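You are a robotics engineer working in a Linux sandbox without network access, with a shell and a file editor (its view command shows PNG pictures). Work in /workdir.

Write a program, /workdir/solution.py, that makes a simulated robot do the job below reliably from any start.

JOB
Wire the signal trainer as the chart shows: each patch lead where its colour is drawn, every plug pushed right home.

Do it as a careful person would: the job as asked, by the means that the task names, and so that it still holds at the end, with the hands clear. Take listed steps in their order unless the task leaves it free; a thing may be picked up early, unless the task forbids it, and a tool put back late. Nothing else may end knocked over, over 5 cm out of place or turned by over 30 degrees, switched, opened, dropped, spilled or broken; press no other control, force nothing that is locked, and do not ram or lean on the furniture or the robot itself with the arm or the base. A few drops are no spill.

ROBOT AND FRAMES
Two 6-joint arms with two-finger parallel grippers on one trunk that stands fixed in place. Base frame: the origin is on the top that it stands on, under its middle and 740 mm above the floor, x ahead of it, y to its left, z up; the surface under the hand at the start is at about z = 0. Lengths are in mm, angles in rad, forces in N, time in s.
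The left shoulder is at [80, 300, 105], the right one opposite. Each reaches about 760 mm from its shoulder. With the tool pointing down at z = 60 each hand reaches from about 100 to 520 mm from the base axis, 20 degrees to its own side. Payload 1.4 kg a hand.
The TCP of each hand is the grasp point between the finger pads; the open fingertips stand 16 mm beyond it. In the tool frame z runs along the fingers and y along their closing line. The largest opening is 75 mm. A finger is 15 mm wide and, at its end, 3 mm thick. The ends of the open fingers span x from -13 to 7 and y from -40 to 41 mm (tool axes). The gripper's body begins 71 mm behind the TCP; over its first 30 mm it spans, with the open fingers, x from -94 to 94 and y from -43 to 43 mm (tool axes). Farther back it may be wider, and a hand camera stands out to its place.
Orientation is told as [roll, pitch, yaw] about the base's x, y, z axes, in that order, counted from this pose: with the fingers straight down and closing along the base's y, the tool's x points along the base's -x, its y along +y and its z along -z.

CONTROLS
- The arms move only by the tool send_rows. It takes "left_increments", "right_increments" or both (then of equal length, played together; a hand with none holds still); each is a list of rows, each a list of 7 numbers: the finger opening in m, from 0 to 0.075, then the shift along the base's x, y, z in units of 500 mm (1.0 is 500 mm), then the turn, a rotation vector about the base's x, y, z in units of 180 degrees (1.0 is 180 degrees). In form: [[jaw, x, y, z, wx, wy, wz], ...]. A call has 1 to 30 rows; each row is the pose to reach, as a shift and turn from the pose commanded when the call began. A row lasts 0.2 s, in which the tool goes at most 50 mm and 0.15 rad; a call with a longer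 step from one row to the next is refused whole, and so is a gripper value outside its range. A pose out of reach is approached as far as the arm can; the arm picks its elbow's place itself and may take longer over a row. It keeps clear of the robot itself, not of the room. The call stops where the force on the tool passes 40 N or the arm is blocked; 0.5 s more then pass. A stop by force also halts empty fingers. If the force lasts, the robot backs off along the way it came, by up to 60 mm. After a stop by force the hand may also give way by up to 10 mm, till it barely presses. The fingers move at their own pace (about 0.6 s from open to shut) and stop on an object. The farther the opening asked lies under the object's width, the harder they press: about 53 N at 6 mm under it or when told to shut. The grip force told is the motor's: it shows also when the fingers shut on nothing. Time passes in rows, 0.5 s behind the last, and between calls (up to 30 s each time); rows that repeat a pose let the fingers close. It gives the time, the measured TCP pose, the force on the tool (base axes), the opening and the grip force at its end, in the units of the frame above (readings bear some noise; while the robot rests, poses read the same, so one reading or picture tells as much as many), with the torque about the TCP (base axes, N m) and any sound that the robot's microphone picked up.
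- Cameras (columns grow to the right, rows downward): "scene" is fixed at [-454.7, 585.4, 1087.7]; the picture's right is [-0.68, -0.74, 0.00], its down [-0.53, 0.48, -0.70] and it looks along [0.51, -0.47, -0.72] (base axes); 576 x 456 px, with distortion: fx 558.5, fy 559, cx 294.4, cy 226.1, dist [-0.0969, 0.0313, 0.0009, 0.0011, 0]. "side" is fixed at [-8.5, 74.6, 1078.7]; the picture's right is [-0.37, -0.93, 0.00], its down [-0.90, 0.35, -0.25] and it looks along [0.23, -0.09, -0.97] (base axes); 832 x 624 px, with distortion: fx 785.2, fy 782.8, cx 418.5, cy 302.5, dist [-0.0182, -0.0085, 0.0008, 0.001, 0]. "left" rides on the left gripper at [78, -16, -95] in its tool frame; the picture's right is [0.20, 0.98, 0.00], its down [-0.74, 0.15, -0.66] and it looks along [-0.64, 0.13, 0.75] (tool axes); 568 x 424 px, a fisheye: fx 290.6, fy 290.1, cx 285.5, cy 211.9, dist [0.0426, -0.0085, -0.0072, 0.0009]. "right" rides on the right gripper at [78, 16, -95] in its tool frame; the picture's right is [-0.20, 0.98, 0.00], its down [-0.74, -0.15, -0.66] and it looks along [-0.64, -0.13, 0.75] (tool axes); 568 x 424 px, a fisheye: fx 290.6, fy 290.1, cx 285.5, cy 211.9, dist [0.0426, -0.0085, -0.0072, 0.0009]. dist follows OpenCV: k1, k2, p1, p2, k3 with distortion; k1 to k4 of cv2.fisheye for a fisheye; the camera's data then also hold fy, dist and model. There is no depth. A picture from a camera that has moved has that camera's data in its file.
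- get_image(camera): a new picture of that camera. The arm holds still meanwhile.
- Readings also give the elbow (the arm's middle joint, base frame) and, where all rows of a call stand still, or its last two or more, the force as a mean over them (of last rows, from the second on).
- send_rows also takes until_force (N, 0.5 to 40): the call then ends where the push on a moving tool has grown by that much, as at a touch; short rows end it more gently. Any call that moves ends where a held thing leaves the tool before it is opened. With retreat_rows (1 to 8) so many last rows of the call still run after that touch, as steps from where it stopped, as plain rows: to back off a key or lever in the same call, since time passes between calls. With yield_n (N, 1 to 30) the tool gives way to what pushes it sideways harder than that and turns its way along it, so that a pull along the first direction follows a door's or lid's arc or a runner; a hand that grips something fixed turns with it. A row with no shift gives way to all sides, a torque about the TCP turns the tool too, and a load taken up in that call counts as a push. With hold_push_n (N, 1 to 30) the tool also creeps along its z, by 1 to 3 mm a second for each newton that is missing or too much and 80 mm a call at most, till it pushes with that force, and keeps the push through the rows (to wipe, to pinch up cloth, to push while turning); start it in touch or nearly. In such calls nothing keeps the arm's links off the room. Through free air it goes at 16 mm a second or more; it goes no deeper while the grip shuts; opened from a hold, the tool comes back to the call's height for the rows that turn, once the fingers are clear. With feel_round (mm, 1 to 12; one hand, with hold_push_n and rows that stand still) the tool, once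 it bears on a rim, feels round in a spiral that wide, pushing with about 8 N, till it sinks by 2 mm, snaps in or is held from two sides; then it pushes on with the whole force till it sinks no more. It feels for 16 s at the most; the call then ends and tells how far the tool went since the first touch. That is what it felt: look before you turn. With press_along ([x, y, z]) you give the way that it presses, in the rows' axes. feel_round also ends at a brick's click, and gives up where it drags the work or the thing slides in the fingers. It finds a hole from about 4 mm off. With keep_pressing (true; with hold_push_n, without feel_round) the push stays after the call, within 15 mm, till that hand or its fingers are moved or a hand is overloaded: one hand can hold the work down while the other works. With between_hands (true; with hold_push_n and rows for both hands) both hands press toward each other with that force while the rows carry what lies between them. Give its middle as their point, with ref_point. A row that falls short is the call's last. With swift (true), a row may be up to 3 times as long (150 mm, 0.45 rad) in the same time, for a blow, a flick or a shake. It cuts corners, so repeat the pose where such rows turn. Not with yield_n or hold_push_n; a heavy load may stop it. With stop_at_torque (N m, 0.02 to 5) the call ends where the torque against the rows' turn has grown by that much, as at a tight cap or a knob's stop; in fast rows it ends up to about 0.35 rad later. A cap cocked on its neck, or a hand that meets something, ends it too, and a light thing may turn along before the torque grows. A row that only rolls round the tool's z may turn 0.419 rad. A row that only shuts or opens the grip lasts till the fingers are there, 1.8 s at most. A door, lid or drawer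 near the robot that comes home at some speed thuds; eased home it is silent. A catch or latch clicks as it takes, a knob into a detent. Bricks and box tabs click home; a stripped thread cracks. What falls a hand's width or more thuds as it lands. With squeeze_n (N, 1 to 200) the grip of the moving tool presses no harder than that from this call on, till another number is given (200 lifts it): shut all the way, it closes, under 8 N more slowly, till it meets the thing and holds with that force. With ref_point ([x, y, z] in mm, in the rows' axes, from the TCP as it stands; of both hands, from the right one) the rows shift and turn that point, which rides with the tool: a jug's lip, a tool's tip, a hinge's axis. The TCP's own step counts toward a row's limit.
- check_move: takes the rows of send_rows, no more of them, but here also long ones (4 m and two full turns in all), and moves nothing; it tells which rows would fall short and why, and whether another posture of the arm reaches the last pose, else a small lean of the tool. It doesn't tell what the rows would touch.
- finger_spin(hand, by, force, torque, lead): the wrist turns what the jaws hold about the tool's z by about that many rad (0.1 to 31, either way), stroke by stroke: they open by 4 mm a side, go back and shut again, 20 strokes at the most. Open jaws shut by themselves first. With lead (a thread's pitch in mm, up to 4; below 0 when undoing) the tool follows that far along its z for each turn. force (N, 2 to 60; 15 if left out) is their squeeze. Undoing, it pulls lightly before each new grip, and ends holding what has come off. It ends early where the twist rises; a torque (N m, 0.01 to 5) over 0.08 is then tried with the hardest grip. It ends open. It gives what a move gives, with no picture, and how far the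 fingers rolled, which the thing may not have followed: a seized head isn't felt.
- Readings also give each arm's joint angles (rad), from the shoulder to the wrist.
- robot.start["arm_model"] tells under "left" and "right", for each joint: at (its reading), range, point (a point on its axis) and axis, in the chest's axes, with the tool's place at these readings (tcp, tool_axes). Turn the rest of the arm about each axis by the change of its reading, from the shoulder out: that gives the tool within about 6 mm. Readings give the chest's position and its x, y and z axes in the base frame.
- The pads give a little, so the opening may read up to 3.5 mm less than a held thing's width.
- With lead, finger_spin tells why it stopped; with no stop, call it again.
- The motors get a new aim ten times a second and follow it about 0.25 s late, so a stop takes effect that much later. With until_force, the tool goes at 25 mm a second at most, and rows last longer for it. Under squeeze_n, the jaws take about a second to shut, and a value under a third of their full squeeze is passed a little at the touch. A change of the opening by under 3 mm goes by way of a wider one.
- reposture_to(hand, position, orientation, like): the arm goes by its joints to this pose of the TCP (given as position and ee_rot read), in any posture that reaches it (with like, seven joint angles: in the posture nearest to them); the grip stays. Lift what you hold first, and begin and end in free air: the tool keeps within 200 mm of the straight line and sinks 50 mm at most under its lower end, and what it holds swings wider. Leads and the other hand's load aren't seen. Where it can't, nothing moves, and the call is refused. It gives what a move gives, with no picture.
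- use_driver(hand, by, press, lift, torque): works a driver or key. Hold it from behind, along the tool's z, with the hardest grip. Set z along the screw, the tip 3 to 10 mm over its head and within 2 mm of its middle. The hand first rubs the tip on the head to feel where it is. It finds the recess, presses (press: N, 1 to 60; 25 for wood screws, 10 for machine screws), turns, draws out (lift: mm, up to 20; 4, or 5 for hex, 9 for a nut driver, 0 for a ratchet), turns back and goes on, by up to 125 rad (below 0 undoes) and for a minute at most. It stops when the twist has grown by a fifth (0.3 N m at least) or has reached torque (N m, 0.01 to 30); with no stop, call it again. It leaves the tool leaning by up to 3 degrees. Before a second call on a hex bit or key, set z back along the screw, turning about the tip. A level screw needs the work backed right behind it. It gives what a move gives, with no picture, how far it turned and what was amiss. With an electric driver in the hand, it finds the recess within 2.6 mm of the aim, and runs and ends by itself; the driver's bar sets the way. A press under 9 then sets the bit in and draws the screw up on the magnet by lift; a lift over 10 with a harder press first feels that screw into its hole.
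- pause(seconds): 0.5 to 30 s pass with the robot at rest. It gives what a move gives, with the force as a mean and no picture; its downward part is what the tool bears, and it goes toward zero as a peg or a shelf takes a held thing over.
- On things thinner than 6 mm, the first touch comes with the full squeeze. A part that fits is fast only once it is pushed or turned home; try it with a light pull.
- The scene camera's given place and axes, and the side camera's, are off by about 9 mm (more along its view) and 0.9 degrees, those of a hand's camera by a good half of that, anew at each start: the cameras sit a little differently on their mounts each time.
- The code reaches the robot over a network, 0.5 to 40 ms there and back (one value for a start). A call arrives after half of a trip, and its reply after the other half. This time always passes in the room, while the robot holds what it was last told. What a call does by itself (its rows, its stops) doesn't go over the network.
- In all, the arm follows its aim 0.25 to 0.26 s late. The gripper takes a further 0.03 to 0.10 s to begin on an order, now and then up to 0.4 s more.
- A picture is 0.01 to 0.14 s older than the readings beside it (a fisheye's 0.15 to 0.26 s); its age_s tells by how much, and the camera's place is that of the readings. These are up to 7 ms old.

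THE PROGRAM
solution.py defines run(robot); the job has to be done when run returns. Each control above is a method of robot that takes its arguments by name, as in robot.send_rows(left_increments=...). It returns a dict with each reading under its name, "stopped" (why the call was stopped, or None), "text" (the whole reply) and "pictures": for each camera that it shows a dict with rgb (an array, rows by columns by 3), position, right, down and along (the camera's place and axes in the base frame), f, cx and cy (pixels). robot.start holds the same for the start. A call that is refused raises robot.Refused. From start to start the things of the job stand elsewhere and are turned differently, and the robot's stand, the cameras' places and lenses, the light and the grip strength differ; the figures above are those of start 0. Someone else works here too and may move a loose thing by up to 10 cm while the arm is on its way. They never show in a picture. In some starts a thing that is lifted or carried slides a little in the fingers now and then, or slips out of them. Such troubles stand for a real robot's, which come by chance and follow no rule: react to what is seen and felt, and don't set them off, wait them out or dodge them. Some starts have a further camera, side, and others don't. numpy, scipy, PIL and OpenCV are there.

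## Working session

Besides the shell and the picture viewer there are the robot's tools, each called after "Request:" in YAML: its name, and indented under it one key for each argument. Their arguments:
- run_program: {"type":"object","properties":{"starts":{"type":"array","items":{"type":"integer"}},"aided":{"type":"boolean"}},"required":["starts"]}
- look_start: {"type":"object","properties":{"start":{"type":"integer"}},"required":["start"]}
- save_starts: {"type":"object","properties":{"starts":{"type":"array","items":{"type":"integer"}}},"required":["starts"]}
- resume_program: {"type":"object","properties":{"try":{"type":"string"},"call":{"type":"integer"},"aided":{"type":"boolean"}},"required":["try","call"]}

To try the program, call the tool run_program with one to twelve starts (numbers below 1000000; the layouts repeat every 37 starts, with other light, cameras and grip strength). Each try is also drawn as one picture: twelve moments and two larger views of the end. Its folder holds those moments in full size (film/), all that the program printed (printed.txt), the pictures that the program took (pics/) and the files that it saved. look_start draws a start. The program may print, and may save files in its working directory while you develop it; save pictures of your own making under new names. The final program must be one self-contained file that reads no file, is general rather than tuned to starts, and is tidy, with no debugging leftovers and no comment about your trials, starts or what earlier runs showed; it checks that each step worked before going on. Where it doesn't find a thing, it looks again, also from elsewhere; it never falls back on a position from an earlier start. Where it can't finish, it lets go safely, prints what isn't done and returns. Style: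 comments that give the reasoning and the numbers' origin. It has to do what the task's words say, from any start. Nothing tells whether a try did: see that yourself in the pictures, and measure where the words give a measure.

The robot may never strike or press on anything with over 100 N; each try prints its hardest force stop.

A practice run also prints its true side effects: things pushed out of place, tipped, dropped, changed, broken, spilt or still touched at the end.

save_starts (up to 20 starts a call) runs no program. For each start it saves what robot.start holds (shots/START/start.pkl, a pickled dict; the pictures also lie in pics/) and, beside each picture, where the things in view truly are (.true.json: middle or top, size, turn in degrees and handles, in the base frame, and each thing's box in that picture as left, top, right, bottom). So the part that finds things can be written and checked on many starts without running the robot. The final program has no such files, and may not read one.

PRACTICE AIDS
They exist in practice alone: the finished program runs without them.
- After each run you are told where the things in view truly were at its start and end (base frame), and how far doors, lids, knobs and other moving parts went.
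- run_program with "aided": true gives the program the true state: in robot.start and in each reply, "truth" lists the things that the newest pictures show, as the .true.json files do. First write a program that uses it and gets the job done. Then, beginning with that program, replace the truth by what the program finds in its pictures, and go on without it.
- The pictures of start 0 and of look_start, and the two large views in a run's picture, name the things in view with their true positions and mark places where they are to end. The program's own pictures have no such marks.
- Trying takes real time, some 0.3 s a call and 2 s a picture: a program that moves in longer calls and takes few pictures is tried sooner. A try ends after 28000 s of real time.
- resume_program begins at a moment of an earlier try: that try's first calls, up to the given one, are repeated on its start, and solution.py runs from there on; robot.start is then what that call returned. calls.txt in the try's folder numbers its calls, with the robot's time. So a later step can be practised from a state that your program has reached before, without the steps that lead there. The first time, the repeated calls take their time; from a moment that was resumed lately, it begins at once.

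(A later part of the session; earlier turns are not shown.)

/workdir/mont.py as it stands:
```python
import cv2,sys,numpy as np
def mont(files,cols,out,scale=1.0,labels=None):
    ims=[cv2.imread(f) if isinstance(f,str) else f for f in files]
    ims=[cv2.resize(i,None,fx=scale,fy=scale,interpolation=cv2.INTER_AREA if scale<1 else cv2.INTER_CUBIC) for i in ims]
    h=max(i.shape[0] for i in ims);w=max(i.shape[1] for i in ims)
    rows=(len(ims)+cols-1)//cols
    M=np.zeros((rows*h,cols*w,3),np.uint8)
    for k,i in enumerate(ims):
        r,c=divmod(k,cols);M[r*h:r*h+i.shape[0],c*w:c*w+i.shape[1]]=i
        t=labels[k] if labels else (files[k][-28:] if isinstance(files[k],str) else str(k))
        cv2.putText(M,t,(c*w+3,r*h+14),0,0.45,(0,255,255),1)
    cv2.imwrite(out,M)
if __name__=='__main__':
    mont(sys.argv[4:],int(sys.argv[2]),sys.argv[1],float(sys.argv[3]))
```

```bash
cd /workdir && cat src/c_panel.py src/d_plug.py src/f_chart.py
```

```text
# ---------------------------------------------------------------- the trainer's panel

# The trainer's frame stands on the table under the middle of the controller's row of sockets,
# x toward the chart, y to the left. Its sizes were measured with the calibrated hand cameras.
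TOP = 51.
CASE = np.array([[-129., -143.5, 0.], [38.5, 143.5, TOP]])
SOCKETS = np.array([[0, 122.5 - 35 * i, TOP] for i in range(8)]
                   + [[-66.9, y, TOP] for y in (114, 76, 19, -19, -76, -114)])
LABELS = ['24 V', 'IN 1', 'IN 2', 'OUT 1', 'OUT 2', 'OUT 3', 'COM 1', 'COM 2',
          'MOTOR +', 'MOTOR -', 'SENSOR +', 'SENSOR -', 'LAMP +', 'LAMP -']
KNOBS = np.array([[-100., 95.], [-100., 0.], [-100., -95.]])    # motor, sensor and lamp, 25 mm high
COLLARS = 'rggyyykkrkrkrk'
COLLAR_RADIUS = 7.1
# How a collar darkens the white panel, as a direction in log RGB.
COLLAR_TINTS = {'r': (.13, .7, .7), 'g': (.72, .36, .6), 'y': (.02, .2, .98), 'k': (.58, .58, .58)}


def collar_maps(plan, step):
    """For each collar colour, how much each spot of a plan view looks like such a socket."""
    plan = np.log(plan.astype(np.float32) + 12)
    n = int(13 / step) + 1
    x, y = np.mgrid[-n:n + 1, -n:n + 1] * step
    r, contrast = np.hypot(x, y), []
    for k in range(6):
        sector = np.cos(np.arctan2(y, x) - k * np.pi / 3) > .8
        inner, outer = sector & (r > 2.9) & (r < 6.7), sector & (r > 9.3) & (r < 12.5)
        contrast.append(cv2.filter2D(plan, -1, outer / outer.sum() - inner / inner.sum()))
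    contrast = np.array(contrast)
    all_round = np.clip(np.sort(contrast[..., 2], 0)[:3].mean(0) / .45, 0, 1)
    tint = unit(np.median(contrast, 0))
    return {k: (all_round * np.clip(1 - norm(tint - v) / .55, 0, 1)).astype(np.float32)
            for k, v in COLLAR_TINTS.items()}


def search_panel(view, area, step, yaws):
    """Best (score, x, y, yaw) of the socket pattern within area = (x0, x1, y0, y1)."""
    spots = grid(*area, step, TOP)
    maps = {k: cv2.dilate(m, np.ones((int(6 / step),) * 2))
            for k, m in collar_maps(sample(view.rgb, view.project(spots)), step).items()}
    best = (0., 0., 0., 0.)
    for yaw in yaws:
        shifts = np.round(SOCKETS @ turn(2, yaw).T / step).astype(int)
        total = sum(np.roll(maps[k], -s[:2], (0, 1)) for s, k in zip(shifts, COLLARS))
        i = np.unravel_index(cv2.blur(total, (3, 3)).argmax(), total.shape)
        best = max(best, (total[i], *spots[i][:2], yaw))
    return best


def resect(view, points, pixels, scale, shift=25., twist=.08, guess=None):
    """The view moved so that the points fall on the pixels; errors over `scale` px count less."""
    def moved(x):
        return view.at(view.t + x[:3] * shift, exp_rot(x[3:] * twist) @ view.R)

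    def misfit(x):
        e = moved(x).project(points) - pixels
        size = norm(e)[:, None] / scale + 1e-9
        return np.r_[(e * np.sqrt(np.log1p(size * size)) / size).ravel() * 2 / scale, x]
    guess = guess or view
    return moved(least_squares(misfit, np.r_[(guess.t - view.t) / shift, log_rot(guess.R @ view.R.T) / twist]).x)


def collar_centres(view, span):
    """Pixels of the collars whose rims are found within `span` mm of where `view` expects them."""
    out = heading(np.arange(32) * np.pi / 16)
    radii = COLLAR_RADIUS + np.arange(-span - 1, span + 1.01, .25)
    blue = sample(view.rgb[..., 2].astype(np.float32),
                  view.project(SOCKETS[:, None, None] + out[:, None] * radii[:, None]))
    slope = 4 * ndimage.gaussian_filter1d(np.log(blue + 40), 1.6, order=1, mode='nearest')[..., 4:-4]
    peak = slope.argmax(2)
    inner = np.clip(peak, 1, slope.shape[2] - 2)
    a, b, c = (np.take_along_axis(slope, (inner + j)[..., None], 2)[..., 0] for j in (-1, 0, 1))
    rim = radii[4:-4][inner] + .25 * np.clip(.5 * (a - c) / (a - 2 * b + c - 1e-9), -1, 1) - COLLAR_RADIUS
    model, found = out + UP, {}
    for i, seen in enumerate((peak == inner) & (b > .1)):
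        weight = seen * 1.
        for scale in (1.5, 1, .6, .4, .3):
            x = np.linalg.lstsq(np.vstack([model * weight[:, None], UP]), np.r_[rim[i] * weight, 0], rcond=None)[0]
            weight = seen / (1 + ((rim[i] - model @ x) / scale) ** 2)
        if (seen & (abs(rim[i] - model @ x) < .4)).sum() >= 20 and abs(x[2]) < .9:
            found[i] = view.project(SOCKETS[i] + x * [1, 1, 0])
    return found


def find_collars(view, reach):
    """Socket numbers and pixels, from a view (in the trainer's frame) up to `reach` mm off."""
    score, x, y, yaw = search_panel(view, (-100 - reach, 30 + reach, -150 - reach, 150 + reach), 1.,
                                    np.arange(-8, 8.1, 2) * DEG)
    if score < 2:
        return {}
    view = view.within(vec(x, y, 0), turn(2, yaw))
    spots = grid(-95, 30, -150, 150, 1., TOP)
    maps, found = collar_maps(sample(view.rgb, view.project(spots)), 1.), {}
    for i, k in enumerate(COLLARS):
        near = maps[k] * (norm(spots - SOCKETS[i]) < 12)
        if near.max() > .25:
            found[i] = view.project(spots[near > .9 * near.max()].mean(0))
    for scale, span in ((4., 3), (.7, 2)):
        if len(found) >= 4:
            view = resect(view, SOCKETS[list(found)], np.array(list(found.values())), scale)
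            found = collar_centres(view, span)
    return {i: uv for i, uv in found.items() if norm(view.project(SOCKETS[i]) - uv) < 1.}


class Print:
    """The panel's lettering as the cameras saw it while bare: a landmark once plugs hide the collars."""
    STEP, HALF = .5, 18                 # mm per pixel; pixels from a patch's middle to its edge

    def __init__(self, views):
        self.spots = grid(CASE[0, 0] - 15, CASE[1, 0] + 15, CASE[0, 1] - 15, CASE[1, 1] + 15, self.STEP, TOP)
        self.ink = np.ma.median(np.ma.stack([self.plan(view) for view in views]), 0).filled(0).astype(np.float32)
        flat = ((norm(self.spots[..., None, :2] - KNOBS).min(-1) > 24)
                & (box_distance(self.spots * [1, 1, .5], *CASE) < -9))
        corners = cv2.goodFeaturesToTrack(self.ink, 110, .02, 15, mask=flat.astype(np.uint8), blockSize=15)
        self.marks = corners[:, 0, ::-1].astype(int)

    def plan(self, view):
        uv = view.project(self.spots)
        shade = np.log(sample(view.rgb.min(-1).astype(np.float32), uv) + 25)
        seen = (sample(view.sight, uv) > .9).astype(np.float32)
        return np.ma.array(smooth(shade, .8) - smooth(shade * seen, 10) / (smooth(seen, 10) + 1e-6), mask=seen == 0)

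    def matches(self, view, reach):
        """Points of the print, and the pixels at which they show within `reach` mm of the expected."""
        plan, points, pixels = self.plan(view).filled(0).astype(np.float32), [], []
        a, b = self.HALF, self.HALF + int(reach / self.STEP)
        for i, j in self.marks:
            window = plan[i - b:i + b + 1, j - b:j + b + 1]
            score = cv2.matchTemplate(window, self.ink[i - a:i + a + 1, j - a:j + a + 1], cv2.TM_CCOEFF_NORMED)
            u, v = np.unravel_index(score.argmax(), score.shape)
            if score[u, v] > .75 and 0 < min(u, v) and max(u, v) < len(score) - 1:
                low, high = score[[u - 1, u], [v, v - 1]], score[[u + 1, u], [v, v + 1]]
                peak = [u, v] + .5 * (low - high) / (low + high - 2 * score[u, v] - 1e-9)
                points.append(self.spots[i, j])
                pixels.append(view.project(self.spots[i, j] + vec(*(peak - b + a) * self.STEP, 0)))
        return np.array(points), np.array(pixels)

    def register(self, view):
        """A view (in the trainer's frame) moved to where it truly was, or None if too little shows."""
        moved = view
        for reach, scale in ((12, 2.), (3, .5)):
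            points, pixels = self.matches(moved, reach)
            if len(points) < 6:
                return None
            moved = resect(view, points, pixels, scale, 4., .015, moved)
        return moved if (norm(moved.project(points) - pixels) < 1).sum() >= 6 else None


# ---------------------------------------------------------------- seeing plugs

# A plug's frame lies in the middle of its square body, x toward the pin's tip.
HALF_BODY = np.array([13., 6., 6.])
ROUNDING = 1.5
TIP = 30.
# Shares of red, green and blue under white balance, and how far from them a pixel may lie.
HUES = {'red': ((.66, .18, .16), .36), 'yellow': ((.485, .40, .115), .26),
        'blue': ((.175, .29, .535), .22), 'green': ((.215, .49, .295), .16),
        'white': ((.333, .333, .333), .055), 'black': ((.333, .333, .333), .15)}
TABLE_HUE = np.array([.30, .366, .334])


def smooth(image, sigma):
    return cv2.GaussianBlur(image, (0, 0), sigma)


def ramp(x, zero, one):
    return np.clip((x - zero) / (one - zero), 0, 1)


def colour_layers(view, colour):
    """Layers: how well a pixel fits a lead's colour, then its shade and two hue measures."""
    rgb = smooth(view.rgb.astype(np.float32), .6) / view.arm.white.astype(np.float32) + 1.5
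    hue, shade = rgb / rgb.sum(-1, keepdims=True), np.log(rgb.mean(-1))
    centre, reach = HUES[colour]
    fits = ramp(norm(hue - centre), reach, .3 * reach)
    if colour in ('white', 'black'):
        # Shade is judged against the table nearby, which evens out shadows and exposure.
        table = (norm(hue - TABLE_HUE) < .022)[::4, ::4].astype(np.float32)
        usual = (shade[::4, ::4] * table).sum() / table.sum() if table.sum() > 200 else np.percentile(shade, 85) - .5
        level = (smooth(shade[::4, ::4] * table, 5) + .02 * usual) / (smooth(table, 5) + .02)
        above = shade - cv2.resize(level, shade.shape[::-1])
        if colour == 'white':
            fits = fits * ramp(above, -.25, .2)
        else:                           # a deep shadow is as dark as the plug, but it is still green
            grey = ramp(hue[..., 1], TABLE_HUE[1], 1 / 3)
            fits = fits * ramp(above, 0, -.4) * ramp(grey - .55 * above, .6, 1.05)
    return np.dstack([fits, shade / .4, (hue[..., 1] - hue[..., 0]) / .066,
                      (hue[..., 1] - hue[..., 2]) / .1]).astype(np.float32)


def plug_axes(x):
    """x: middle (3), bearing of the pin, its dip, roll about it."""
    return turn(2, x[..., 3]) @ turn(1, x[..., 4]) @ turn(0, x[..., 5])


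def plug_fit(view, layers, middle, axes, blur):
    """(support, length) of the outlines of plugs at many poses: support / length is 1 at best.

    The outline of the body and the sleeve behind it must part the lead's colour from other
    colours; the bare pin must differ from what lies beside it and beyond its tip.
    """
    ray = unit(middle - view.t)[:, None]
    edges = inv(axes)
    across = np.cross(ray, edges)
    seen, across = norm(across), unit(across)
    corner = (np.sign(across @ axes) * (1 - np.eye(3)) * (HALF_BODY - ROUNDING)) @ edges + ROUNDING * across
    which = [0] * 5 + [1, 1, 2, 2]
    along = edges[:, which] * np.array([-10, -5, 0, 5, 10, -3.3, 3.3, -3.3, 3.3])[:, None]
    axis, side = edges[:, :1], across[:, :1]
    along = np.concatenate([along, axis * np.array([-16., -19.5, -25.])[:, None]], 1)
    rim = np.concatenate([corner[:, which], side * np.array([3.7, 2.8, 1.8])[:, None]], 1)
    out = across[:, which + [0] * 3]
    depth = np.minimum(blur, np.r_[[9.] * 9, 3.7, 2.8, 1.8])[:, None]
    points = [along + s * (rim + d * out) for s in (1, -1) for d in (-depth, blur)]
    fits = sample(layers, view.project(middle[:, None] + np.array(points)))[..., 0]
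    weight = seen[:, which + [0] * 3] * np.r_[[5.] * 9, 3, 3, 3]
    support = ((fits[0] - fits[1] + fits[2] - fits[3]) * weight).sum(1)

    onward = np.cross(side, ray)
    pin = axis * np.array([19., 22.5, 26., TIP - 1])[:, None]
    pin[:, 3:] -= onward * (blur - .6)
    beyond = axis * (TIP - 1) + onward * (blur + 1)
    points = np.concatenate([pin - .7 * side, pin + .7 * side, pin - (2.5 + blur) * side,
                             pin + (2.5 + blur) * side, beyond], 1)
    f = sample(layers, view.project(middle[:, None] + points))[..., 1:]
    f, beyond = f[:, :16].reshape(-1, 4, 4, 3), f[:, 16]

    def differs(a, b):
        return np.tanh(norm(a - b))
    stands_out = (np.minimum(differs(f[:, :2], f[:, 2:3]), differs(f[:, :2], f[:, 3:])).mean(1)
                  * ramp(norm(f[:, :2, :, 1:]).mean(1), 2., 1.))
    ends = np.minimum(differs(beyond, f[:, 2, 3]), differs(beyond, f[:, 3, 3]))
    support += stands_out @ [6., 6., 6., 12.] - 12 * ends
    return support, 2 * weight.sum(1) + 30


def optimise(score, x, spread, rounds=14, size=240):
    """Cross-entropy search; score(population, blur) is asked with ever sharper outlines."""
    random = np.random.default_rng(0)
    shape = np.diag(spread)
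    for blur in np.geomspace(2.5, .7, rounds):
        population = x + random.standard_normal((size, len(x))) @ shape
        best = population[np.argsort(-score(population, blur))[:size // 8]]
        cov = .7 * (best - x).T @ (best - x) / len(best) + .3 * shape.T @ shape
        x, shape = best.mean(0), np.linalg.cholesky(cov + 1e-12 * np.eye(len(x))).T
    return x


def resting_height(x):
    """Height of a plug's middle over the surface on which its body or its pin rests."""
    down = plug_axes(x)[..., 2, :]
    return np.maximum(abs(down) @ (HALF_BODY - ROUNDING) + ROUNDING, 2 - (TIP - 1) * down[..., 0])


def fit_plug(sights, x, floor, freedom):
    """Refines a plug's pose x in (view, layers) pairs; returns it and its worst fit in them.

    With `freedom` near 0 the plug lies flat at the height `floor`; at 1 its cable may have
    tipped it up, rolled it or lifted it off.
    """
    def fits(population, blur):
        return np.array([plug_fit(v, layers, population[:, :3], plug_axes(population), blur)
                         for v, layers in sights])

    def score(population, blur):
        support, length = np.swapaxes(fits(population, blur), 0, 1)
        lifted = population[:, 2] - floor - resting_height(population)
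        return ((support - .3 * length).sum(0) - 4 * np.log1p((lifted / 2) ** 2) - 3 * np.minimum(lifted + 2, 0) ** 2
                - 2 * ((population[:, 4:] / freedom / [.3, .45]) ** 2).sum(1))
    best = optimise(score, x, [2.5, 2.5, 1 + 2 * freedom, .2, .2 * freedom, .3 * freedom], rounds=16)
    support, length = fits(best[None], 1.5)[..., 0].T
    return best, (support / length).min()


def plug_candidates(view, layers, middles):
    """The few poses, at these middles and of any heading, that best fit a flat plug."""
    i, angle = combos(np.arange(len(middles)), np.arange(24) * np.pi / 12)
    poses = np.c_[middles[i], angle, np.zeros((len(i), 2))]
    fits = np.concatenate([np.divide(*plug_fit(view, layers, part[:, :3], plug_axes(part), 2.5))
                           for part in np.array_split(poses, len(poses) // 4000 + 1)])
    chosen = []
    while len(chosen) < 8 and fits.max() > .25:
        chosen.append(poses[fits.argmax()])
        fits[(norm(poses[:, :3] - chosen[-1][:3]) < 14) & (np.cos(angle - chosen[-1][3]) > 0)] = 0
    return chosen


# ---------------------------------------------------------------- the chart

# The chart draws the panel 1.165 times its size, with the controller's row 227 mm up its face.
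DOTS = SOCKETS[:, :2] * 1.165 + [227, 0]
# The chart's inks, as parts of the paper's brightness.
INKS = {'red': (.9, .25, .25), 'yellow': (1.1, .9, .27), 'blue': (.27, .45, .9),
        'green': (.23, .58, .33), 'white': (1.1, 1.1, 1.1), 'black': (.24, .24, .25)}


def on_chart(pose, spots):
    """Base-frame points of spots (up the face, to the left) for poses (x, y, yaw) of its foot."""
    face = vec(spots[..., 0] * np.sin(CHART_LEAN), spots[..., 1], spots[..., 0] * np.cos(CHART_LEAN))
    points = face.reshape(-1, 3) @ inv(turn(2, pose[..., 2])) + (pose * [1, 1, 0])[..., None, :]
    return points.reshape(pose.shape[:-1] + face.shape)


def circle(radius, n):
    return radius * heading((np.arange(n) + .5) * 2 * np.pi / n)[:, :2]


def find_chart(bench, views):
    """Pose of the chart's foot, from the pattern of its dots, and the mean contrast of these."""
    inks = [np.dstack([smooth(np.log(v.rgb.min(-1) + np.float32(10)), .8), v.sight]) for v in views]
    spots = DOTS[:, None] + np.vstack([circle(5.5, 4), circle(12.5, 6)])

    def score(poses, blur=None):
        points, total, count = on_chart(poses, spots), 0., 0.
        for view, ink in zip(views, inks):
            values = sample(ink, view.project(points))
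            seen = values[..., 1].min(-1) > .9
            paper = np.sort(values[..., 4:, 0])[..., 2]
            total += seen * np.clip(paper - values[..., :4, 0].max(-1), 0, .6)
            count += seen
        return (total / (count + .5)).mean(-1)
    x, y, yaw = combos(np.arange(40, 240, 5.), np.arange(-160, 161, 5.), np.arange(-16, 17, 4) * DEG)
    poses = bench.world(vec(x, y, 0)) + vec(0, 0, bench.yaw + yaw)
    pose = optimise(score, poses[score(poses).argmax()], [5, 5, 4 * DEG], rounds=8)
    return pose, score(pose[None])[0]


def read_chart(pose, views):
    """{colour: (socket, socket)} as drawn, or None unless every lead is plain to read."""
    step, corner = 1.5, np.array([120., -180.])
    points = on_chart(pose, grid(corner[0], 255, corner[1], 180, step)[..., :2])
    sheets = []
    for view in views:
        uv = view.project(points)
        sheet, seen = sample(view.rgb.astype(np.float32), uv), sample(view.sight, uv) > .9
        paper = smooth(cv2.morphologyEx(smooth(sheet, 1), cv2.MORPH_CLOSE, np.ones((19, 19))), 3)
        sheets.append(np.ma.array(sheet / (paper + 1), mask=np.dstack([~seen] * 3)))
    sheet = np.ma.median(np.ma.stack(sheets), 0).filled(9).astype(np.float32)

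    def colours(spots):
        return sample(sheet, ((spots - corner) / step)[..., ::-1])

    def match(spots, ink):
        return ramp(norm(colours(spots) - ink), .5, .2).mean(-1)
    if colours(DOTS[:, None] + circle(6, 6)).max() > 2:     # a dot shows in no view
        return None
    lines = DOTS[:, None, None] + np.linspace(.2, .8, 13)[:, None] * (DOTS - DOTS[:, None])[:, :, None]
    wiring = {}
    for colour, ink in INKS.items():
        # A plug fills its dot to the middle, where a free socket is drawn with a dark hole.
        dots = np.minimum(match(DOTS[:, None] + circle(1, 3), ink), match(DOTS[:, None] + circle(4.5, 6), ink))
        pairs = np.triu(np.minimum.outer(dots, dots) * (1 + match(lines, ink)), 1)
        second, best = np.argsort(pairs, None)[-2:]
        if pairs.flat[best] < .6 or pairs.flat[second] > .75 * pairs.flat[best]:
            return None
        wiring[colour] = tuple(int(i) for i in np.unravel_index(best, pairs.shape))
    return wiring if len({i for pair in wiring.values() for i in pair}) == 2 * len(wiring) else None
```

```bash
cd /workdir && cat src/e_bench.py src/g_setup.py
```

```text
# ---------------------------------------------------------------- what the hands must keep clear of

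CHART_LEAN, CHART_HALF_WIDTH, CHART_HEIGHT = 30 * DEG, 212., 270.
PAD = np.array([1., 0., 11.])       # middle of the fingertips' pads, in the tool frame
PIN = TIP - HALF_BODY[0]
# A plug turns about its rear end, so its middle slides over the pads: mm (x, y, z) and change of
# slant for each rad, when the pin starts on the camera's side (1) or on the other (-1).
SLIDE = {1: np.array([-9., 0, 5.5, -1]), -1: np.array([9., 0, -1, 1])}
GRIP_BACK = {1: 2., -1: 4.}         # gripped so far behind its middle, it ends well between the pads


def held_plug(grip):
    """Middle and axes, in the tool frame, of a plug held at grip = (x, y, z, slant)."""
    return grip[..., :3], turn(1, grip[..., 3] - np.pi / 2)


def held_tip(grip):
    middle, axes = held_plug(grip)
    return middle + TIP * axes[..., 0]


def finger_shape(opening):
    """One finger as measured from pictures: (level, front to rear, inner and outer face, xyz)."""
    z, part = np.linspace(16, -58, 8)[:, None], np.linspace(0, 1, 4)
    up = (16 - z) / 74
    x = 7 + part * (np.interp(-z, [-16, 35, 58], [-5, -48, -96]) - 7)
    outer = opening / 2 + 3 + (1 - part) * 24 * up ** 1.5 + part * 10 * up
    return np.stack([vec(x, opening / 2, z), vec(x, outer, z)], 2)


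def hand_spheres(opening, camera):
    """The hand as spheres (x, y, z, radius); their margin grows with the distance from the fingertips."""
    finger = finger_shape(opening)[:, :, 1].reshape(-1, 3)
    spheres = [(x, side * y, z, (16 - z) / 11) for x, y, z in finger for side in (1, -1)]
    spheres += [(x, y, z, 14) for x in (-88, -44, 0) for y in (-38, 0, 38) for z in (-72, -95)]
    spheres += [(-44, 0, -130, 40), (*camera + [4, 0, -5], 25)]
    spheres += [(x, camera[1] * x / 80, -101, 12) for x in (25, 45, 65)]
    return np.array(spheres)


def open_sight(view, margin=7):
    """1 where a hand camera's picture shows the room, 0 where it shows the hand or the lens's rim."""
    lens, hidden = view.at(*view.arm.camera()), np.zeros(view.rgb.shape[:2], np.uint8)
    for side in (1, -1):
        uv = lens.project(finger_shape(view.width) * [1, side, 1])
        for level in range(7):
            cv2.fillConvexPoly(hidden, cv2.convexHull(uv[level:level + 2].reshape(-1, 2).astype(np.int32)), 1)
    rail = lens.project(vec(7, np.linspace(-70, 70, 9), -65))
    cv2.fillPoly(hidden, [np.vstack([rail, rail[::-1] + [0, 300]]).astype(np.int32)], 1)
    hidden[norm(np.indices(hidden.shape).T - view.centre[::-1]).T > 1.07 * view.focal[0]] = 1
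    return 1 - cv2.dilate(hidden, np.ones((2 * margin + 1,) * 2)).astype(np.float32)


def box_distance(points, low, high):
    over = np.maximum(low - points, points - high)
    return norm(np.maximum(over, 0)) + np.minimum(over.max(-1), 0)


def post_distance(points, xy, radius, top):
    return np.maximum(norm(points[..., :2] - xy) - radius, points[..., 2] - top)


class Tether:
    """The cable of a held plug, wound about the fingers as about a drum.

    It leaves them on the side away from the pin (`way`) and runs to `anchor`: the seated other
    plug if `fixed`, else where the rest of the lead lies.
    """
    LENGTH, DRUM = 320., 38.

    def __init__(self, arm, q, way, anchor, fixed):
        self.kin, self.anchor, self.fixed = arm.kin, anchor, fixed
        self.exit = np.pi * (way < 0)
        self.bearing = 0.
        wound = self.along(q[None])[1][0]
        self.bearing = wrap(wound) + q[0] - q[5] + self.exit

    def along(self, q):
        """The anchor's bearing, the winding and the spare length at postures (last axis but one)."""
        p, R = self.kin.forward(q)
        to = self.anchor - p - R @ [-25, 0, -25]
        bearings = np.unwrap(np.insert(bearing(to), 0, self.bearing, -1))[..., 1:]
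        wound = bearings - (q[..., 0] - q[..., 5]) - self.exit
        flat = norm(to[..., :2]) + self.DRUM * np.maximum(abs(wound) - 70 * DEG, 0)
        # The bends behind the two plugs take about 45 mm.
        return bearings, wound, self.LENGTH - 45 - np.hypot(flat, to[..., 2]) * self.fixed

    def after(self, q):
        moved = copy.copy(self)
        moved.bearing = self.along(q)[0][-1]
        return moved

    def cost(self, q):
        _, wound, spare = self.along(q)
        return (np.maximum(abs(wound) / (130 * DEG) - 1, 0) ** 2 * 3 + np.maximum(1 - spare / 80, 0) ** 2 * 5).max(-1)


class Bench:
    """Where the trainer, the chart and the table's edges are, and which sockets are filled."""

    def __init__(self, arms):
        self.arms = arms
        self.t, self.yaw = np.zeros(3), 0.
        self.chart = None               # foot of the chart's face: (middle, yaw)
        self.edges = []                 # walls may stand at the table's edges
        self.seated = {}

    @property
    def R(self):
        return turn(2, self.yaw)

    def local(self, points):
        return (points - self.t) @ self.R

    def world(self, points):
        return points @ self.R.T + self.t

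    def clearance(self, points):
        """Distance of points from everything but the table top."""
        local = self.local(points)
        gaps = [box_distance(local, *CASE), post_distance(points, (0, 0), 55, 2000)]    # camera pole
        gaps += [post_distance(local, xy, 12, TOP + 25) for xy in KNOBS]
        gaps += [post_distance(local, SOCKETS[i, :2], 8, TOP + 38) for i in self.seated]
        for arm in self.arms:
            gaps += [post_distance(points, arm.kin.base[:2], 50, 150),
                     box_distance(points - arm.kin.base, [-38, -102, -20], [38, 102, 15])]
        if self.chart is None:          # until it is found, it may stand anywhere behind the trainer
            behind, half_width = local - [55, 0, 0], 330
        else:
            behind, half_width = (points - self.chart[0]) @ turn(2, self.chart[1]), CHART_HALF_WIDTH
        gaps += [behind @ [-np.cos(CHART_LEAN), 0, np.sin(CHART_LEAN)]]
        gaps[-1] = np.maximum.reduce([gaps[-1], abs(behind[..., 1]) - half_width, behind[..., 2] - CHART_HEIGHT])
        gaps += [edge[2] - local[..., :2] @ edge[:2] for edge in self.edges]
        return np.minimum.reduce(gaps)

    def shown(self, eye, points):
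        """Whether points lie in the open, with nothing known between them and the eye."""
        way = points[:, None] + np.arange(0, 130, 8)[:, None] * unit(eye - points)[:, None]
        return (self.clearance(way).min(1) > 1) & (unit(eye - points)[:, 2] > .45)

    def room(self, arm, q, opening, tips=True, grip=None):
        """Least clearance of the hand, and of a plug held at `grip`, at motor angles q.

        Without `tips` the fingertips may touch the table.
        """
        spheres = hand_spheres(opening, arm.mount.t)
        if grip is not None:
            spheres = np.vstack([spheres, np.r_[held_tip(grip), 3], np.r_[(held_tip(grip) + grip[:3]) / 2, 7]])
        q = q + arm.bend(q)
        (p, R), joints = arm.kin.forward(q), arm.kin.joints(q)
        points = p[..., None, :] + spheres[:, :3] @ inv(R)
        # The motor of the wrist's second joint stands out from the wrist centre.
        motor = apply(turn(2, q[..., 0]) @ turn(1, arm.kin.plane(q)[1]), [70, 0, 0])[..., None, :]
        points = np.concatenate([points, joints[..., 3:, :], joints[..., 3:, :] + motor], -2)
        radii = np.r_[spheres[:, 3], 42, 45]
        height = points[..., 2] + (0 if tips else np.r_[ramp(spheres[:, 2], -30, 0) * 20, 0, 0])
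        shoulder, upper = joints[..., :1, :], joints[..., 1:2, :] - joints[..., :1, :]
        along = np.clip(((points - shoulder) * upper).sum(-1) / (upper * upper).sum(-1), 0, 1)
        own_arm = norm(points - shoulder - along[..., None] * upper) - 45
        return (np.minimum.reduce([self.clearance(points), height, own_arm]) - radii).min(-1)

    def cost(self, arm, q, opening, wanted=10., tips=True, tether=None):
        """Price of passing through the postures q (last axis but one): infinite if impossible."""
        margin = arm.kin.margin(q).min(-1)
        cost = np.full(margin.shape, np.inf)
        possible = margin > .035
        if possible.any():
            room = self.room(arm, q[possible], opening, tips).min(-1)
            cost[possible] = np.where(room < 0, np.inf, 2 * ramp(room, wanted, 0) ** 2
                                      + ramp(margin[possible], .2, .035) ** 2)
        return cost + (tether.cost(q) if tether else 0)

    # ------------------------------------------------------------ choosing poses

    def viewpoints(self, arm, target, distances, lowest, tilts=(-40, -25, -10, 5, 15)):
        """Postures in which the target shows just ahead of the fingers, and their prices."""
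        side, tilt, distance = combos(bearing(arm.kin.base - target) + np.arange(-100, 101, 20) * DEG,
                                      np.array(tilts) * DEG, distances)
        R = tool_axes(side, tilt)
        p = target - apply(R, arm.mount.t + distance[:, None] * unit(vec(-.25, -arm.mount.t[1] / 200, 1)))
        q = arm.solve(p, R)
        cost = self.cost(arm, q[:, None], arm.jaw, wanted=40) + np.where(p[:, 2] < lowest, np.inf, 0)
        return q, cost + ramp(-tilt, -.2, .7) ** 2

    def grasps(self, arm, plug, opening):
        """Ways to take a plug, as (price, p, R, grip), cheapest first.

        The slant is the pin's angle from the fingers' direction toward the camera side. The
        hand leans over the plug's cable end, so that little turning is left to do.
        """
        way, lean, roll, skew = combos([1, -1], np.arange(-20, 41, 5) * DEG, np.arange(-20, 21, 10) * DEG,
                                       np.array([-15, 0, 15]) * DEG)
        R = turn(2, plug[3] + skew) @ turn(0, roll) @ tool_axes((way < 0) * np.pi, way * lean)
        back = np.where(way > 0, GRIP_BACK[1], GRIP_BACK[-1])[:, None] * plug_axes(plug)[:, 0]
        p = plug[:3] - back - R @ PAD + 2 * UP      # the fingertips' corners meet the table first
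        grip = np.c_[apply(inv(R), plug[:3] - p) * [1, 0, 1], way * (np.pi / 2 - plug[4] - lean)]
        q = arm.solve(p[:, None] + np.array([0, 30])[:, None] * UP, R[:, None])
        cost = (self.cost(arm, q, opening, tips=False) + ramp(abs(grip[:, 3]), 55 * DEG, 110 * DEG) * 5
                + .3 * (way < 0) + (roll / (13 * DEG)) ** 2 + (skew / (14 * DEG)) ** 2)
        cost[lean > np.where(way > 0, 31, 41) * DEG] = np.inf       # the fingers' sloping edge limits this
        return [(cost[i], p[i], R[i], grip[i]) for i in np.argsort(cost) if cost[i] < np.inf]

    def pivots(self, arm, grip, goal, near, tether):
        """Ways to turn a held plug to the slant `goal` against a wall of the trainer.

        The pin's tip stays on one spot while the hand swings up and in: first till the plug is
        nearly upright, then tilting. Returns (price, direction of the push, p, R, grips) along it.
        """
        walls = ([(x, s * CASE[1, 1], -s * np.pi / 2) for s in (1, -1) for x in np.linspace(-112, 22, 6)]
                 + [(CASE[0, 0], y, 0.) for y in np.linspace(-126, 126, 9)])
        wall, skew, dip = combos(np.arange(len(walls)), np.array([-20, 0, 20]) * DEG, np.array([35, 42, 50]) * DEG)
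        x, y, push = np.array(walls)[wall].T
        spot, push = self.world(vec(x, y, TOP - 14)), push + self.yaw + skew
        way, part = 1 if grip[3] > goal else -1, np.linspace(0, 1, 9)
        last = way * 8 * DEG - goal
        first = way * np.minimum(np.pi / 2 - dip - way * grip[3], way * last)
        R = tool_axes(push[:, None] + (way < 0) * np.pi, first[:, None] + ramp(part, .35, 1) * (last - first[:, None]))
        grips = grip + part[:, None] * abs(goal - grip[3]) * SLIDE[way]
        p = spot[:, None] - 2 * heading(push)[:, None] - apply(R, held_tip(grips))
        cost = (self.cost(arm, arm.solve(p[:, ::2] + 2 * UP, R[:, ::2]), 12, tether=tether)
                + norm(spot - near) / 120 + abs(skew) * 2 + ramp(dip, 50 * DEG, 35 * DEG) ** 2)
        return [(cost[i], heading(push[i]), p[i], R[i], grips) for i in np.argsort(cost)[:8] if cost[i] < np.inf]

    def insertions(self, arm, socket, slants, tether=None):
        """Ways to hold a plug upright over a socket, as (price, camera side, slant), cheapest first."""
        hole = self.world(SOCKETS[socket])
        side, slant = combos(bearing(arm.kin.base - hole) + np.arange(-120, 121, 10) * DEG, slants)
        R = tool_axes(side, -slant)
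        p = hole - R @ PAD + TIP * UP
        q = arm.solve(p[:, None] + np.array([-PIN + 4, 25])[:, None] * UP, R[:, None])
        cost = (self.cost(arm, q, 18, 15., tether=tether) + ((slant - 17 * DEG) / (15 * DEG)) ** 2
                + .1 * q[:, 0, 5] ** 2)
        return [(cost[i], side[i], slant[i]) for i in np.argsort(cost) if cost[i] < np.inf]


def panel_white(views):
    """A camera's colour cast, from the brighter half of the white panel (views in its frame)."""
    spots = grid(-110, 25, -130, 130, 5., TOP)
    paper = np.concatenate([sample(v.rgb, v.project(spots)) for v in views]).reshape(-1, 3).astype(float)
    paper = np.median(paper[paper.sum(1) >= np.median(paper.sum(1))], 0) + 1
    return paper / paper.mean()


def find_edges(views):
    """Straight ends of the table's green top near the trainer, as (nx, ny, offset) in its frame."""
    spots = grid(-480, 421, -520, 521, 5.)
    table, seen = np.zeros((2,) + spots.shape[:2], bool)
    for view in views:
        rgb = smooth(sample(view.rgb, view.project(spots)) / panel_white([view]), .7)
        shows = rgb.min(-1) > 0
        green = norm(rgb / (rgb.sum(-1, keepdims=True) + 1e-9) - TABLE_HUE) < .025
        table |= ndimage.binary_opening(green, np.ones((7, 7)))
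        seen |= shows
    edges = []
    for side in (0, np.pi / 2, -np.pi / 2) if table.sum() > 2000 else ():
        normals = heading(side + np.arange(-15, 15.1, .5) * DEG)
        reach = np.sort(spots[table] @ normals.T, 0)
        i = reach[-150:].var(0).argmin()        # the true edge has most of the table right along it
        beyond = spots @ normals[i] - reach[-60, i]
        if (seen & (beyond > 20) & (beyond < 30)).sum() > 200:
            edges.append((*normals[i, :2], reach[-60, i]))
    return edges


# ---------------------------------------------------------------- getting to know the place

class Setback(Exception):
    """A step did not work; the job goes on with a new look."""


class Workplace:
    """The arms, what they know of the bench, and their ways through free air."""

    def __init__(self, robot):
        self.robot = robot
        self.arms = [Arm(robot, hand) for hand in ('left', 'right')]
        self.bench = Bench(self.arms)
        self.workers = []               # arms that reach the trainer
        self.active = None
        self.wiring = None

    def look(self, arm):
        view = arm.look()
        view.sight = open_sight(view)
        DBG.look(self, view)  #DBG
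        return view

    def lifted(self, arm, q, height, inward):
        """Motor angles from q straight up to `height`, then `inward` mm toward the arm's base."""
        p, R = arm.place(q)
        top = vec(p[0], p[1], max(p[2], height))
        way = np.vstack([np.linspace(p, top, int((top[2] - p[2]) / 20) + 2),
                         top + inward * heading(bearing(arm.kin.base - p))])
        way = arm.solve(way, R)
        # High up the wrist cannot keep the tool's tilt; it stays at its limit.
        return np.clip(way, arm.kin.range[:, 0] + .03, arm.kin.range[:, 1] - .03)

    def travel(self, arm, goal, lowest=0., hold=1):
        """Up, across and down to the motor angles `goal`, on the lowest way that is clear."""
        if self.active not in (None, arm):
            self.park(self.active)
        self.active = arm
        ways = []
        for inward in (0, 70, 140):
            for height in (lowest, 110, 140, 170, 210):
                up, down = (self.lifted(arm, q, max(height, lowest), inward) for q in (arm.q, goal))
                path = np.vstack([up, np.linspace(up[-1], down[-1], 24), down[::-1], goal])
                room = self.bench.room(arm, path, max(arm.jaw, 12), False, arm.held)
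                spare = (room - np.minimum(12, np.linspace(room[0], room[-1], len(room)) - 3)).min()
                if arm.tether:
                    spare = min(spare, arm.tether.along(path)[2].min() / 2 - 5)
                ways.append((min(spare, 0), -len(ways), np.vstack([up[1:], down[::-1], goal])))
                if spare >= 0:
                    break
            if spare >= 0:
                break
        spare, _, path = max(ways, key=lambda way: way[:2])
        DBG.say('travel', arm.hand, 'way', len(ways), 'spare', round(spare), 'to', arm.place(goal)[0])  #DBG
        if spare < -10:
            raise Setback('no clear way for the %s arm' % arm.hand)
        if arm.follow(path, hold=hold) or abs(arm.q - goal).max() > .12:
            raise Setback('the %s arm was held up on its way' % arm.hand)

    def park(self, arm):
        """Folds an arm back over its own side of the table."""
        self.active = arm
        self.travel(arm, np.array([.15 * np.sign(arm.kin.base[1]), -.45, 1.85, 1.15, np.pi / 2, 0]), 170)
        self.active = None

    def look_at(self, arm, target, distances=(190, 230), lowest=120., unlike=(), near=None, **options):
        """A picture of the target from a direction unlike that of the given views, in a posture
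        near the given one; None if it is out of reach."""
        q, cost = self.bench.viewpoints(arm, target, distances, lowest, **options)
        p, R = arm.place(q)
        cost += .15 * norm(q - arm.q) if near is None else .6 * norm(q - near)
        for view in unlike:
            cost += 3 * ramp(norm(unit(p + R @ arm.mount.t - target) - unit(view.t - target)), .55, 0)
        if cost.min() == np.inf:
            return None
        self.travel(arm, q[cost.argmin()], lowest, hold=2)
        return self.look(arm)

    # ------------------------------------------------------------ trainer and arms

    def find_trainer(self):
        """Roughly, from the fixed cameras; if the arms hide it, again with the arms folded back."""
        pictures = {k: v for k, v in self.robot.start['pictures'].items() if k in ('scene', 'side')}
        for _ in range(2):
            views = [View(picture) for picture in pictures.values()]
            fits = [search_panel(view, (120, 640, -760, 560), 2., np.arange(-40, 41, 1.5) * DEG) for view in views]
            score, x, y, yaw = max(fits)
            if score > 4.5:             # of 14 sockets; clutter reaches about 3
                self.bench.t, self.bench.yaw = vec(x, y, 0), yaw
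                self.bench.edges = find_edges([view.within(vec(x, y, 0), turn(2, yaw))
                                               for view, (score, x, y, yaw) in zip(views, fits) if score > 4.5])
                return
            self.bench.t = vec(900, 0, 0)
            for arm in self.arms:
                self.park(arm)
            pictures = {k: self.robot.get_image(camera=k)['pictures'][k] for k in pictures}
        raise Setback('the trainer was not found')

    def calibrate(self, sightings):
        """Fits the arms' errors and the trainer's place to the sockets seen in many views."""
        bench, n = self.bench, len(SPREAD)
        arms = [arm for arm in self.arms if any(view.arm is arm for view, _ in sightings)]
        data = []
        for arm in arms:
            views, found = zip(*[s for s in sightings if s[0].arm is arm])
            data.append((np.array([v.q for v in views]), np.array([v.lag for v in views]),
                         np.repeat(np.arange(len(views)), [len(f) for f in found]),
                         SOCKETS[[i for f in found for i in f]], np.array([uv for f in found for uv in f.values()])))

        def misfits(x):
            for k, (arm, (q, lag, index, sockets, pixels)) in enumerate(zip(arms, data)):
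                errors = USUAL + SPREAD * x[3 + n * k:][:n]
                (p, R), (t, M) = arm.place(q, lag, errors), arm.camera(errors)
                points = sockets @ turn(2, x[2]).T + vec(x[0], x[1], 0)
                yield arm.mount.lens(apply(inv(R @ M)[index], points - (p + R @ t)[index])) - pixels
        x = np.concatenate([bench.t[:2], [bench.yaw]] + [(arm.errors - USUAL) / SPREAD for arm in arms])
        # The sockets of one view share its error, so each counts as if it were 2 px uncertain.
        x = least_squares(lambda x: np.r_[np.vstack(list(misfits(x))).ravel() / 2, x[3:]], x,
                          x_scale=np.r_[10, 10, .03, np.ones(len(x) - 3)]).x
        bench.t, bench.yaw = vec(x[0], x[1], 0), x[2]
        for k, arm in enumerate(arms):
            arm.errors = USUAL + SPREAD * x[3 + n * k:][:n]
        return np.concatenate([np.sqrt(np.bincount(d[2], norm(e) ** 2) / np.bincount(d[2]))
                               for d, e in zip(data, misfits(x))])

    def refreshed(self, view):
        """A view placed anew by the latest calibration."""
        placed = view.arm.view(view.picture, view.q, view.lag)
        placed.sight, placed.width = view.sight, view.width
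        return placed

    def tour(self):
        """Looks at the panel from postures as unlike as possible; returns the views."""
        bench, sightings, views = self.bench, [], []
        self.workers = [arm for arm in self.arms if norm(bench.world(CASE.mean(0)) - arm.kin.base) < 560]
        for arm in sorted(self.workers, key=lambda arm: norm(bench.t - arm.kin.base)):
            visited, good, arm.jaw = [], 0, 4.     # shut fingers hide least
            while good < 10 and len(visited) < 18:
                # The first view keeps well away, as the trainer's place may be 40 mm off until then.
                options = [bench.viewpoints(arm, bench.world(vec(x, y, TOP)), (170, 210, 250), 120 if good > 2 else 165)
                           for x in (-70, -20) for y in (-60, 0, 60)]
                q, cost = (np.concatenate(part) for part in zip(*options))
                if visited:
                    cost -= 5 * norm((q[:, None] - visited) * [1.5, 1, 1, 1, 1.3, .6]).min(1) * min(1, .3 + .25 * good)
                if cost.min() == np.inf:
                    break
                visited.append(q[cost.argmin()])
                self.travel(arm, visited[-1], 140, hold=2)
                views.append(self.look(arm))
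                found = find_collars(views[-1].within(bench.t, bench.R), 40 if good > 2 else 110)
                DBG.say('tour', arm.hand, len(found))  #DBG
                if len(found) >= 6:
                    good += 1
                    sightings.append((views[-1], found))
                    errors = self.calibrate(sightings)
            if good < 6:
                self.workers.remove(arm)
        if not self.workers:
            raise Setback('the hand cameras did not get to see the panel')
        DBG.say('calibrated', errors, bench.t, bench.yaw / DEG, [a.errors * np.r_[[1e3] * 18, 1, 1, 1, [1e3] * 5] for a in self.workers])  #DBG
        placed = [resect(self.refreshed(view).within(bench.t, bench.R), SOCKETS[list(found)],
                         np.array(list(found.values())), .7, 4., .015) for view, found in sightings]
        for arm in self.workers:
            arm.white = panel_white([view for view in placed if view.arm is arm])
        self.print = Print(placed)
        return [self.refreshed(view) for view in views]

    def study_chart(self, views):
        """Finds and reads the chart; looks at it from further sides until it is plain."""
        bench, frontal = self.bench, []
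        for attempt in range(8):
            pose, contrast = find_chart(bench, views + frontal)
            if contrast > .22:          # a true fit gives 0.3 or more, others stay under 0.15
                bench.chart = pose * [1, 1, 0], pose[2]
                self.wiring = read_chart(pose, views + frontal) if frontal else None
                DBG.say('chart', bench.local(bench.chart[0]), (pose[2] - bench.yaw) / DEG, contrast, self.wiring)  #DBG
                if self.wiring:
                    return
            else:
                pose = bench.world(vec(100, 0, 0)) + UP * bench.yaw
            target = on_chart(pose, np.array([170., (0, 80, -80)[attempt % 3]]))
            view = self.look_at(self.active or self.workers[0], target, (260, 300, 340), 150,
                                unlike=frontal, tilts=(-75, -60, -45))
            frontal += [view] if view else []
        raise Setback('the chart could not be read')
```

```bash
cd /workdir && cat dev.py t16.py vw.py tr.py crops.sh; ls runs | tail; ls runs/032_start0 | head -50
```

```text
import glob,pickle,os,json,time
for _f in sorted(glob.glob('/workdir/src/*.py')): exec(compile(open(_f).read(),_f,'exec'))
np.set_printoptions(precision=1,suppress=True,linewidth=170)
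from mont import mont
class Fake:
    def __init__(s,start): s.start=start
def draw_box(im,view,m,A,k=1,o=(0,0),col=(255,0,255)):
    P=lambda p:tuple(np.round(((view.project(m+A@np.array(p,float))-o+.5)*k-.5)*16).astype(int).tolist())
    for a in(-1,1):
        for b in(-1,1):
            for p,q in(((-13,6*a,6*b),(13,6*a,6*b)),((13*a,-6,6*b),(13*a,6,6*b)),((13*a,6*b,-6),(13*a,6*b,6))): cv2.line(im,P(p),P(q),col,1,cv2.LINE_AA,4)
    cv2.circle(im,P((TIP,0,0)),24,col,-1,cv2.LINE_AA,4)
def crop(view,uv,k=3,r=45):
    o=np.round(uv).astype(int)-r; im=cv2.warpAffine(view.rgb,np.array([[1.,0,-o[0]],[0,1,-o[1]]]),(2*r,2*r)); return cv2.resize(im,None,fx=k,fy=k,interpolation=cv2.INTER_CUBIC),o
def crop_box(view,m,A,k=3,r=45):
    im,o=crop(view,view.project(m+A[:,0]*6),k,r); draw_box(im,view,m,A,k,o); return im[...,::-1]
class Counted:
    """counts calls so that checkpoints can be resumed"""
    def __init__(s,robot,n=0): s._r=robot; s.n=n; s.start=robot.start; s.Refused=robot.Refused; s.truth=None; s.t=0
    def __getattr__(s,k):
        f=getattr(s._r,k)
        def g(**kw):
            s.n+=1; t0=time.time(); r=f(**kw); DBG.spent[int(k=='get_image')]+=time.time()-t0
            if 'truth' in r and r['truth']: s.truth=r['truth']
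            s.t=r.get('time',s.t)
            if r.get('stopped'): DBG.say('   STOP',r['stopped'][:80])
            for key in r:
                if 'sound' in key or 'heard' in key or 'reach' in key: DBG.say('   ',key,str(r[key])[:90])
            return r
        return g
def slim(v):
    w=copy.copy(v); w.picture=None; w.hand=v.arm.hand; w.white=v.arm.white; w.cam=v.arm.camera(); w.arm=None; w.sight=None; w.rgb=cv2.imencode('.png',v.rgb)[1]; return w
def unslim(w):
    v=copy.copy(w); v.rgb=cv2.imdecode(w.rgb,1)
    class A: white=w.white; camera=staticmethod(lambda:w.cam)
    v.arm=A; v.sight=open_sight(v); return v
class DBG:
    robot=None; gauge={}; spent=np.zeros(2); t0=time.time()
    @staticmethod
    def begin(robot): DBG.robot=Counted(robot); return DBG.robot
    @staticmethod
    def say(*a):
        if DBG.robot: print(f'[{DBG.robot.n}]',*[round(float(x),2) if isinstance(x,(float,np.floating)) else x for x in a],file=open('log.txt','a'),flush=True)
    @staticmethod
    def record(*a):
        if DBG.robot: pickle.dump((DBG.robot.n,)+a,open('data.pkl','ab'))
    @staticmethod
    def look(W,v):
        v.call=DBG.robot.n; v.truth=DBG.robot.truth; DBG.record('view',slim(v),W.bench.t,W.bench.yaw,W.bench.chart,dict(W.bench.seated))
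    @staticmethod
    def check(W,tag):
        r=W.robot; W.robot=None
        for a in W.arms: a.robot=None
        import gzip
        pickle.dump((W,r.n),gzip.open(f'ck_{r.n}.pkl','wb',1)); DBG.say('CHECKPOINT',tag,'t',r.t,'wall',time.time()-DBG.t0,'moves,pics',DBG.spent,'cpu',time.process_time()); W.robot=r
        for a in W.arms: a.robot=r
    @staticmethod
    def load(robot,f):
        import gzip
        W,n=pickle.load(gzip.open(f,'rb')); DBG.robot=W.robot=Counted(robot,n)
        for a in W.arms: a.robot=W.robot
        return W
    @staticmethod
    def plug(colour,near):
        T=[t for t in DBG.robot.truth or [] if t['name']==colour+' banana plug']
        if T: t=min(T,key=lambda t:norm(near-t['centre'])); return np.array(t['centre']),t['tilt'],t['yaw']
    @staticmethod
    def plugs(W,view,colour,found):
        if not DBG.robot or view.t is None: return
        fresh=getattr(view,'call',-1)==DBG.robot.n
        if fresh: DBG.say('plugs',colour,*[show(W,f) for f in found if f[0]>.35])
        for i,(q,x,sure) in enumerate(found):
            q=[q]
            if fresh and q[0]>.4: cv2.imwrite(f'close_{DBG.robot.n:03d}_{i}.png',crop_box(view,x[:3],plug_axes(x),2,55))
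            t=DBG.plug(colour,x[:3]) if fresh and q[0]>.75 else None
            if t and norm(t[0]-x[:3])<30: DBG.gauge[view.arm.hand]=(x[:3]+4.5*plug_axes(x)[:,0]-t[0])*[1,1,0]
    @staticmethod
    def held(W,arm,view,colour,before,lens,layers):
        g=arm.held; s,l=plug_fit(lens,layers,*held_plug(g[None]),1.5); T=true_grip(arm,colour,g[3])
        F=lambda g:'%s %.0f'%(g[:3],g[3]/DEG)
        DBG.say('held',F(before),'->',F(g),'q',s[0]/l[0],'w',arm.width,*(['truth',F(T)] if T is not None else []))
        DBG.record('held',colour,before,g,T)
        cv2.imwrite(f'held_{DBG.robot.n:03d}.png',crop_box(lens,*held_plug(g),2,55))
    @staticmethod
    def sight(W,view,loc,socket,mouth):
        arm=view.arm; t,M=arm.camera(); R=loc.R@M.T; p=loc.t-R@t; tip=p+R@held_tip(arm.held)
        DBG.say('sight',socket,'tip-hole',tip-SOCKETS[socket],'mouth-kin',mouth-W.bench.world(SOCKETS[socket]))
    @staticmethod
    def home(W,arm,colour,socket):
        if not DBG.robot.truth: return
        v=W.look(arm); loc=W.print.register(v.within(W.bench.t,W.bench.R))
        if loc is None: DBG.say('home: no print'); return
        t,M=arm.camera(); R=loc.R@M.T; p=loc.t-R@t; u=-UP@R; m=(SOCKETS[socket]+13*UP-p)@R; g=np.r_[m,np.arctan2(u[0],u[2])]
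        DBG.say('HOME grip',m,round(g[3]/DEG),'side',round(u[1]/DEG),'tip err',held_tip(arm.held)-m-TIP*u)
        DBG.record('home',colour,g)
        cv2.imwrite(f'home_{DBG.robot.n:03d}.png',crop_box(v.at(t,M),*held_plug(g),2,55))
def true_grip(arm,colour,near=0.):
    p,R=arm.pose; t=DBG.plug(colour,p); G=DBG.gauge.get(arm.hand)
    if t is None or G is None or norm(t[0]+G-p)>50: return None
    s=np.arange(-120,120,.25)*DEG; u=vec(np.sin(s),0,np.cos(s))@R.T; e=abs(np.degrees(np.arccos(-u[:,2]))-t[1])+.02*abs(s-near)/DEG
    i=e.argmin(); m=(t[0]+G-4.5*u[i]-p)@R
    return np.r_[m,s[i]]
def records(run):
    f=open(run+'/data.pkl','rb'); out=[]
    while True:
        try: out.append(pickle.load(f))
        except EOFError: return out
def show(W,f):
    q,x,sure=f; return 'q%.2f%s %s %.0f'%(q,'!'*bool(sure),W.bench.local(x[:3]).round().astype(int),wrap(x[3]-W.bench.yaw)/DEG)+(' d%.0f r%.0f'%tuple(x[4:]/DEG) if abs(x[4:]).max()>.08 else '')
def load_ck(f):
    import gzip
    W=pickle.load(gzip.open(f,'rb'))[0]
    for a in W.arms: a.tether=None
    return W
from dev import *
W=load_ck('runs/031_start0/ck_87.pkl')
V={r[0]:r for r in records('runs/032_start0') if r[1]=='view'}
ims=[];L=[]
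for n,e,c in[(89,0,'red'),(92,89,'red'),(95,92,'red'),(100,95,'red'),(104,100,'red'),(134,0,'yellow'),(169,0,'yellow'),(280,0,'blue'),(283,280,'blue'),(356,0,'green'),(358,356,'green'),(402,0,'white'),(443,441,'white'),(445,443,'white'),(487,485,'white'),(441,0,'black'),(503,0,'black'),(506,503,'black'),(528,526,'black'),(574,572,'black'),(580,578,'black'),(586,580,'black'),(592,586,'black')]:
    v=unslim(V[n][2]); W.bench.seated=V[n][6]; t=time.time(); F=W.plugs_in(v,c,unslim(V[e][2]) if e else None)
    print(n,c,*[show(W,f) for f in F],'%.1fs'%(time.time()-t))
    for f in F: ims.append(crop_box(v,f.pose[:3],plug_axes(f.pose),2,48).copy()); L.append(str(n))
mont(ims,8,'v/a.png',1,labels=L)
from dev import *
import sys
run='runs/'+sys.argv[1]; cols=int(sys.argv[2]); sc=float(sys.argv[3]); want=[int(a) for a in sys.argv[4:]]
V={r[0]:r[2] for r in records(run) if r[1]=='view'}
mont([cv2.imdecode(V[n].rgb,1)[...,::-1].copy() for n in want],cols,'v/a.png',sc,labels=[str(n) for n in want])
from dev import *
import sys
last=None
for r in records('runs/'+sys.argv[1]):
    if r[1]=='view' and r[2].truth:
        T=[(t['centre'],t['tilt']) for t in r[2].truth if t['name']==sys.argv[2]+' banana plug']
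        if T and T!=last: print(r[0],*['%s t%d'%(np.array(c).astype(int),t) for c,t in T],end=' | '); last=T
#!/bin/bash
d=${3:-$(ls -d /workdir/runs/* | tail -1)}; cd $d; python3 /workdir/mont.py /workdir/v/a.png ${1:-9} ${2:-0.75} $(ls ${4:-close_*png held_*png home_*png} 2>/dev/null | sort -t_ -k2)
023_start0
024_start0
025_start0
026_start0
027_start0
028_start0
029_start0
030_start0
031_start0
032_start0
calls.txt
ck_107.pkl
ck_130.pkl
ck_167.pkl
ck_213.pkl
ck_253.pkl
ck_278.pkl
ck_318.pkl
ck_346.pkl
ck_400.pkl
ck_439.pkl
ck_483.pkl
ck_501.pkl
ck_524.pkl
ck_570.pkl
ck_87.pkl
close_089_0.png
close_092_0.png
close_095_0.png
close_100_0.png
close_104_0.png
close_111_0.png
close_115_0.png
close_119_0.png
close_122_0.png
close_127_0.png
close_134_0.png
close_134_1.png
close_169_1.png
close_215_0.png
close_215_1.png
close_255_0.png
close_255_1.png
close_257_0.png
close_257_1.png
close_280_0.png
close_283_0.png
close_320_0.png
close_320_1.png
close_356_0.png
close_358_0.png
close_402_0.png
close_402_1.png
close_443_0.png
close_445_0.png
close_485_0.png
close_487_0.png
close_503_0.png
close_503_1.png
close_506_0.png
```

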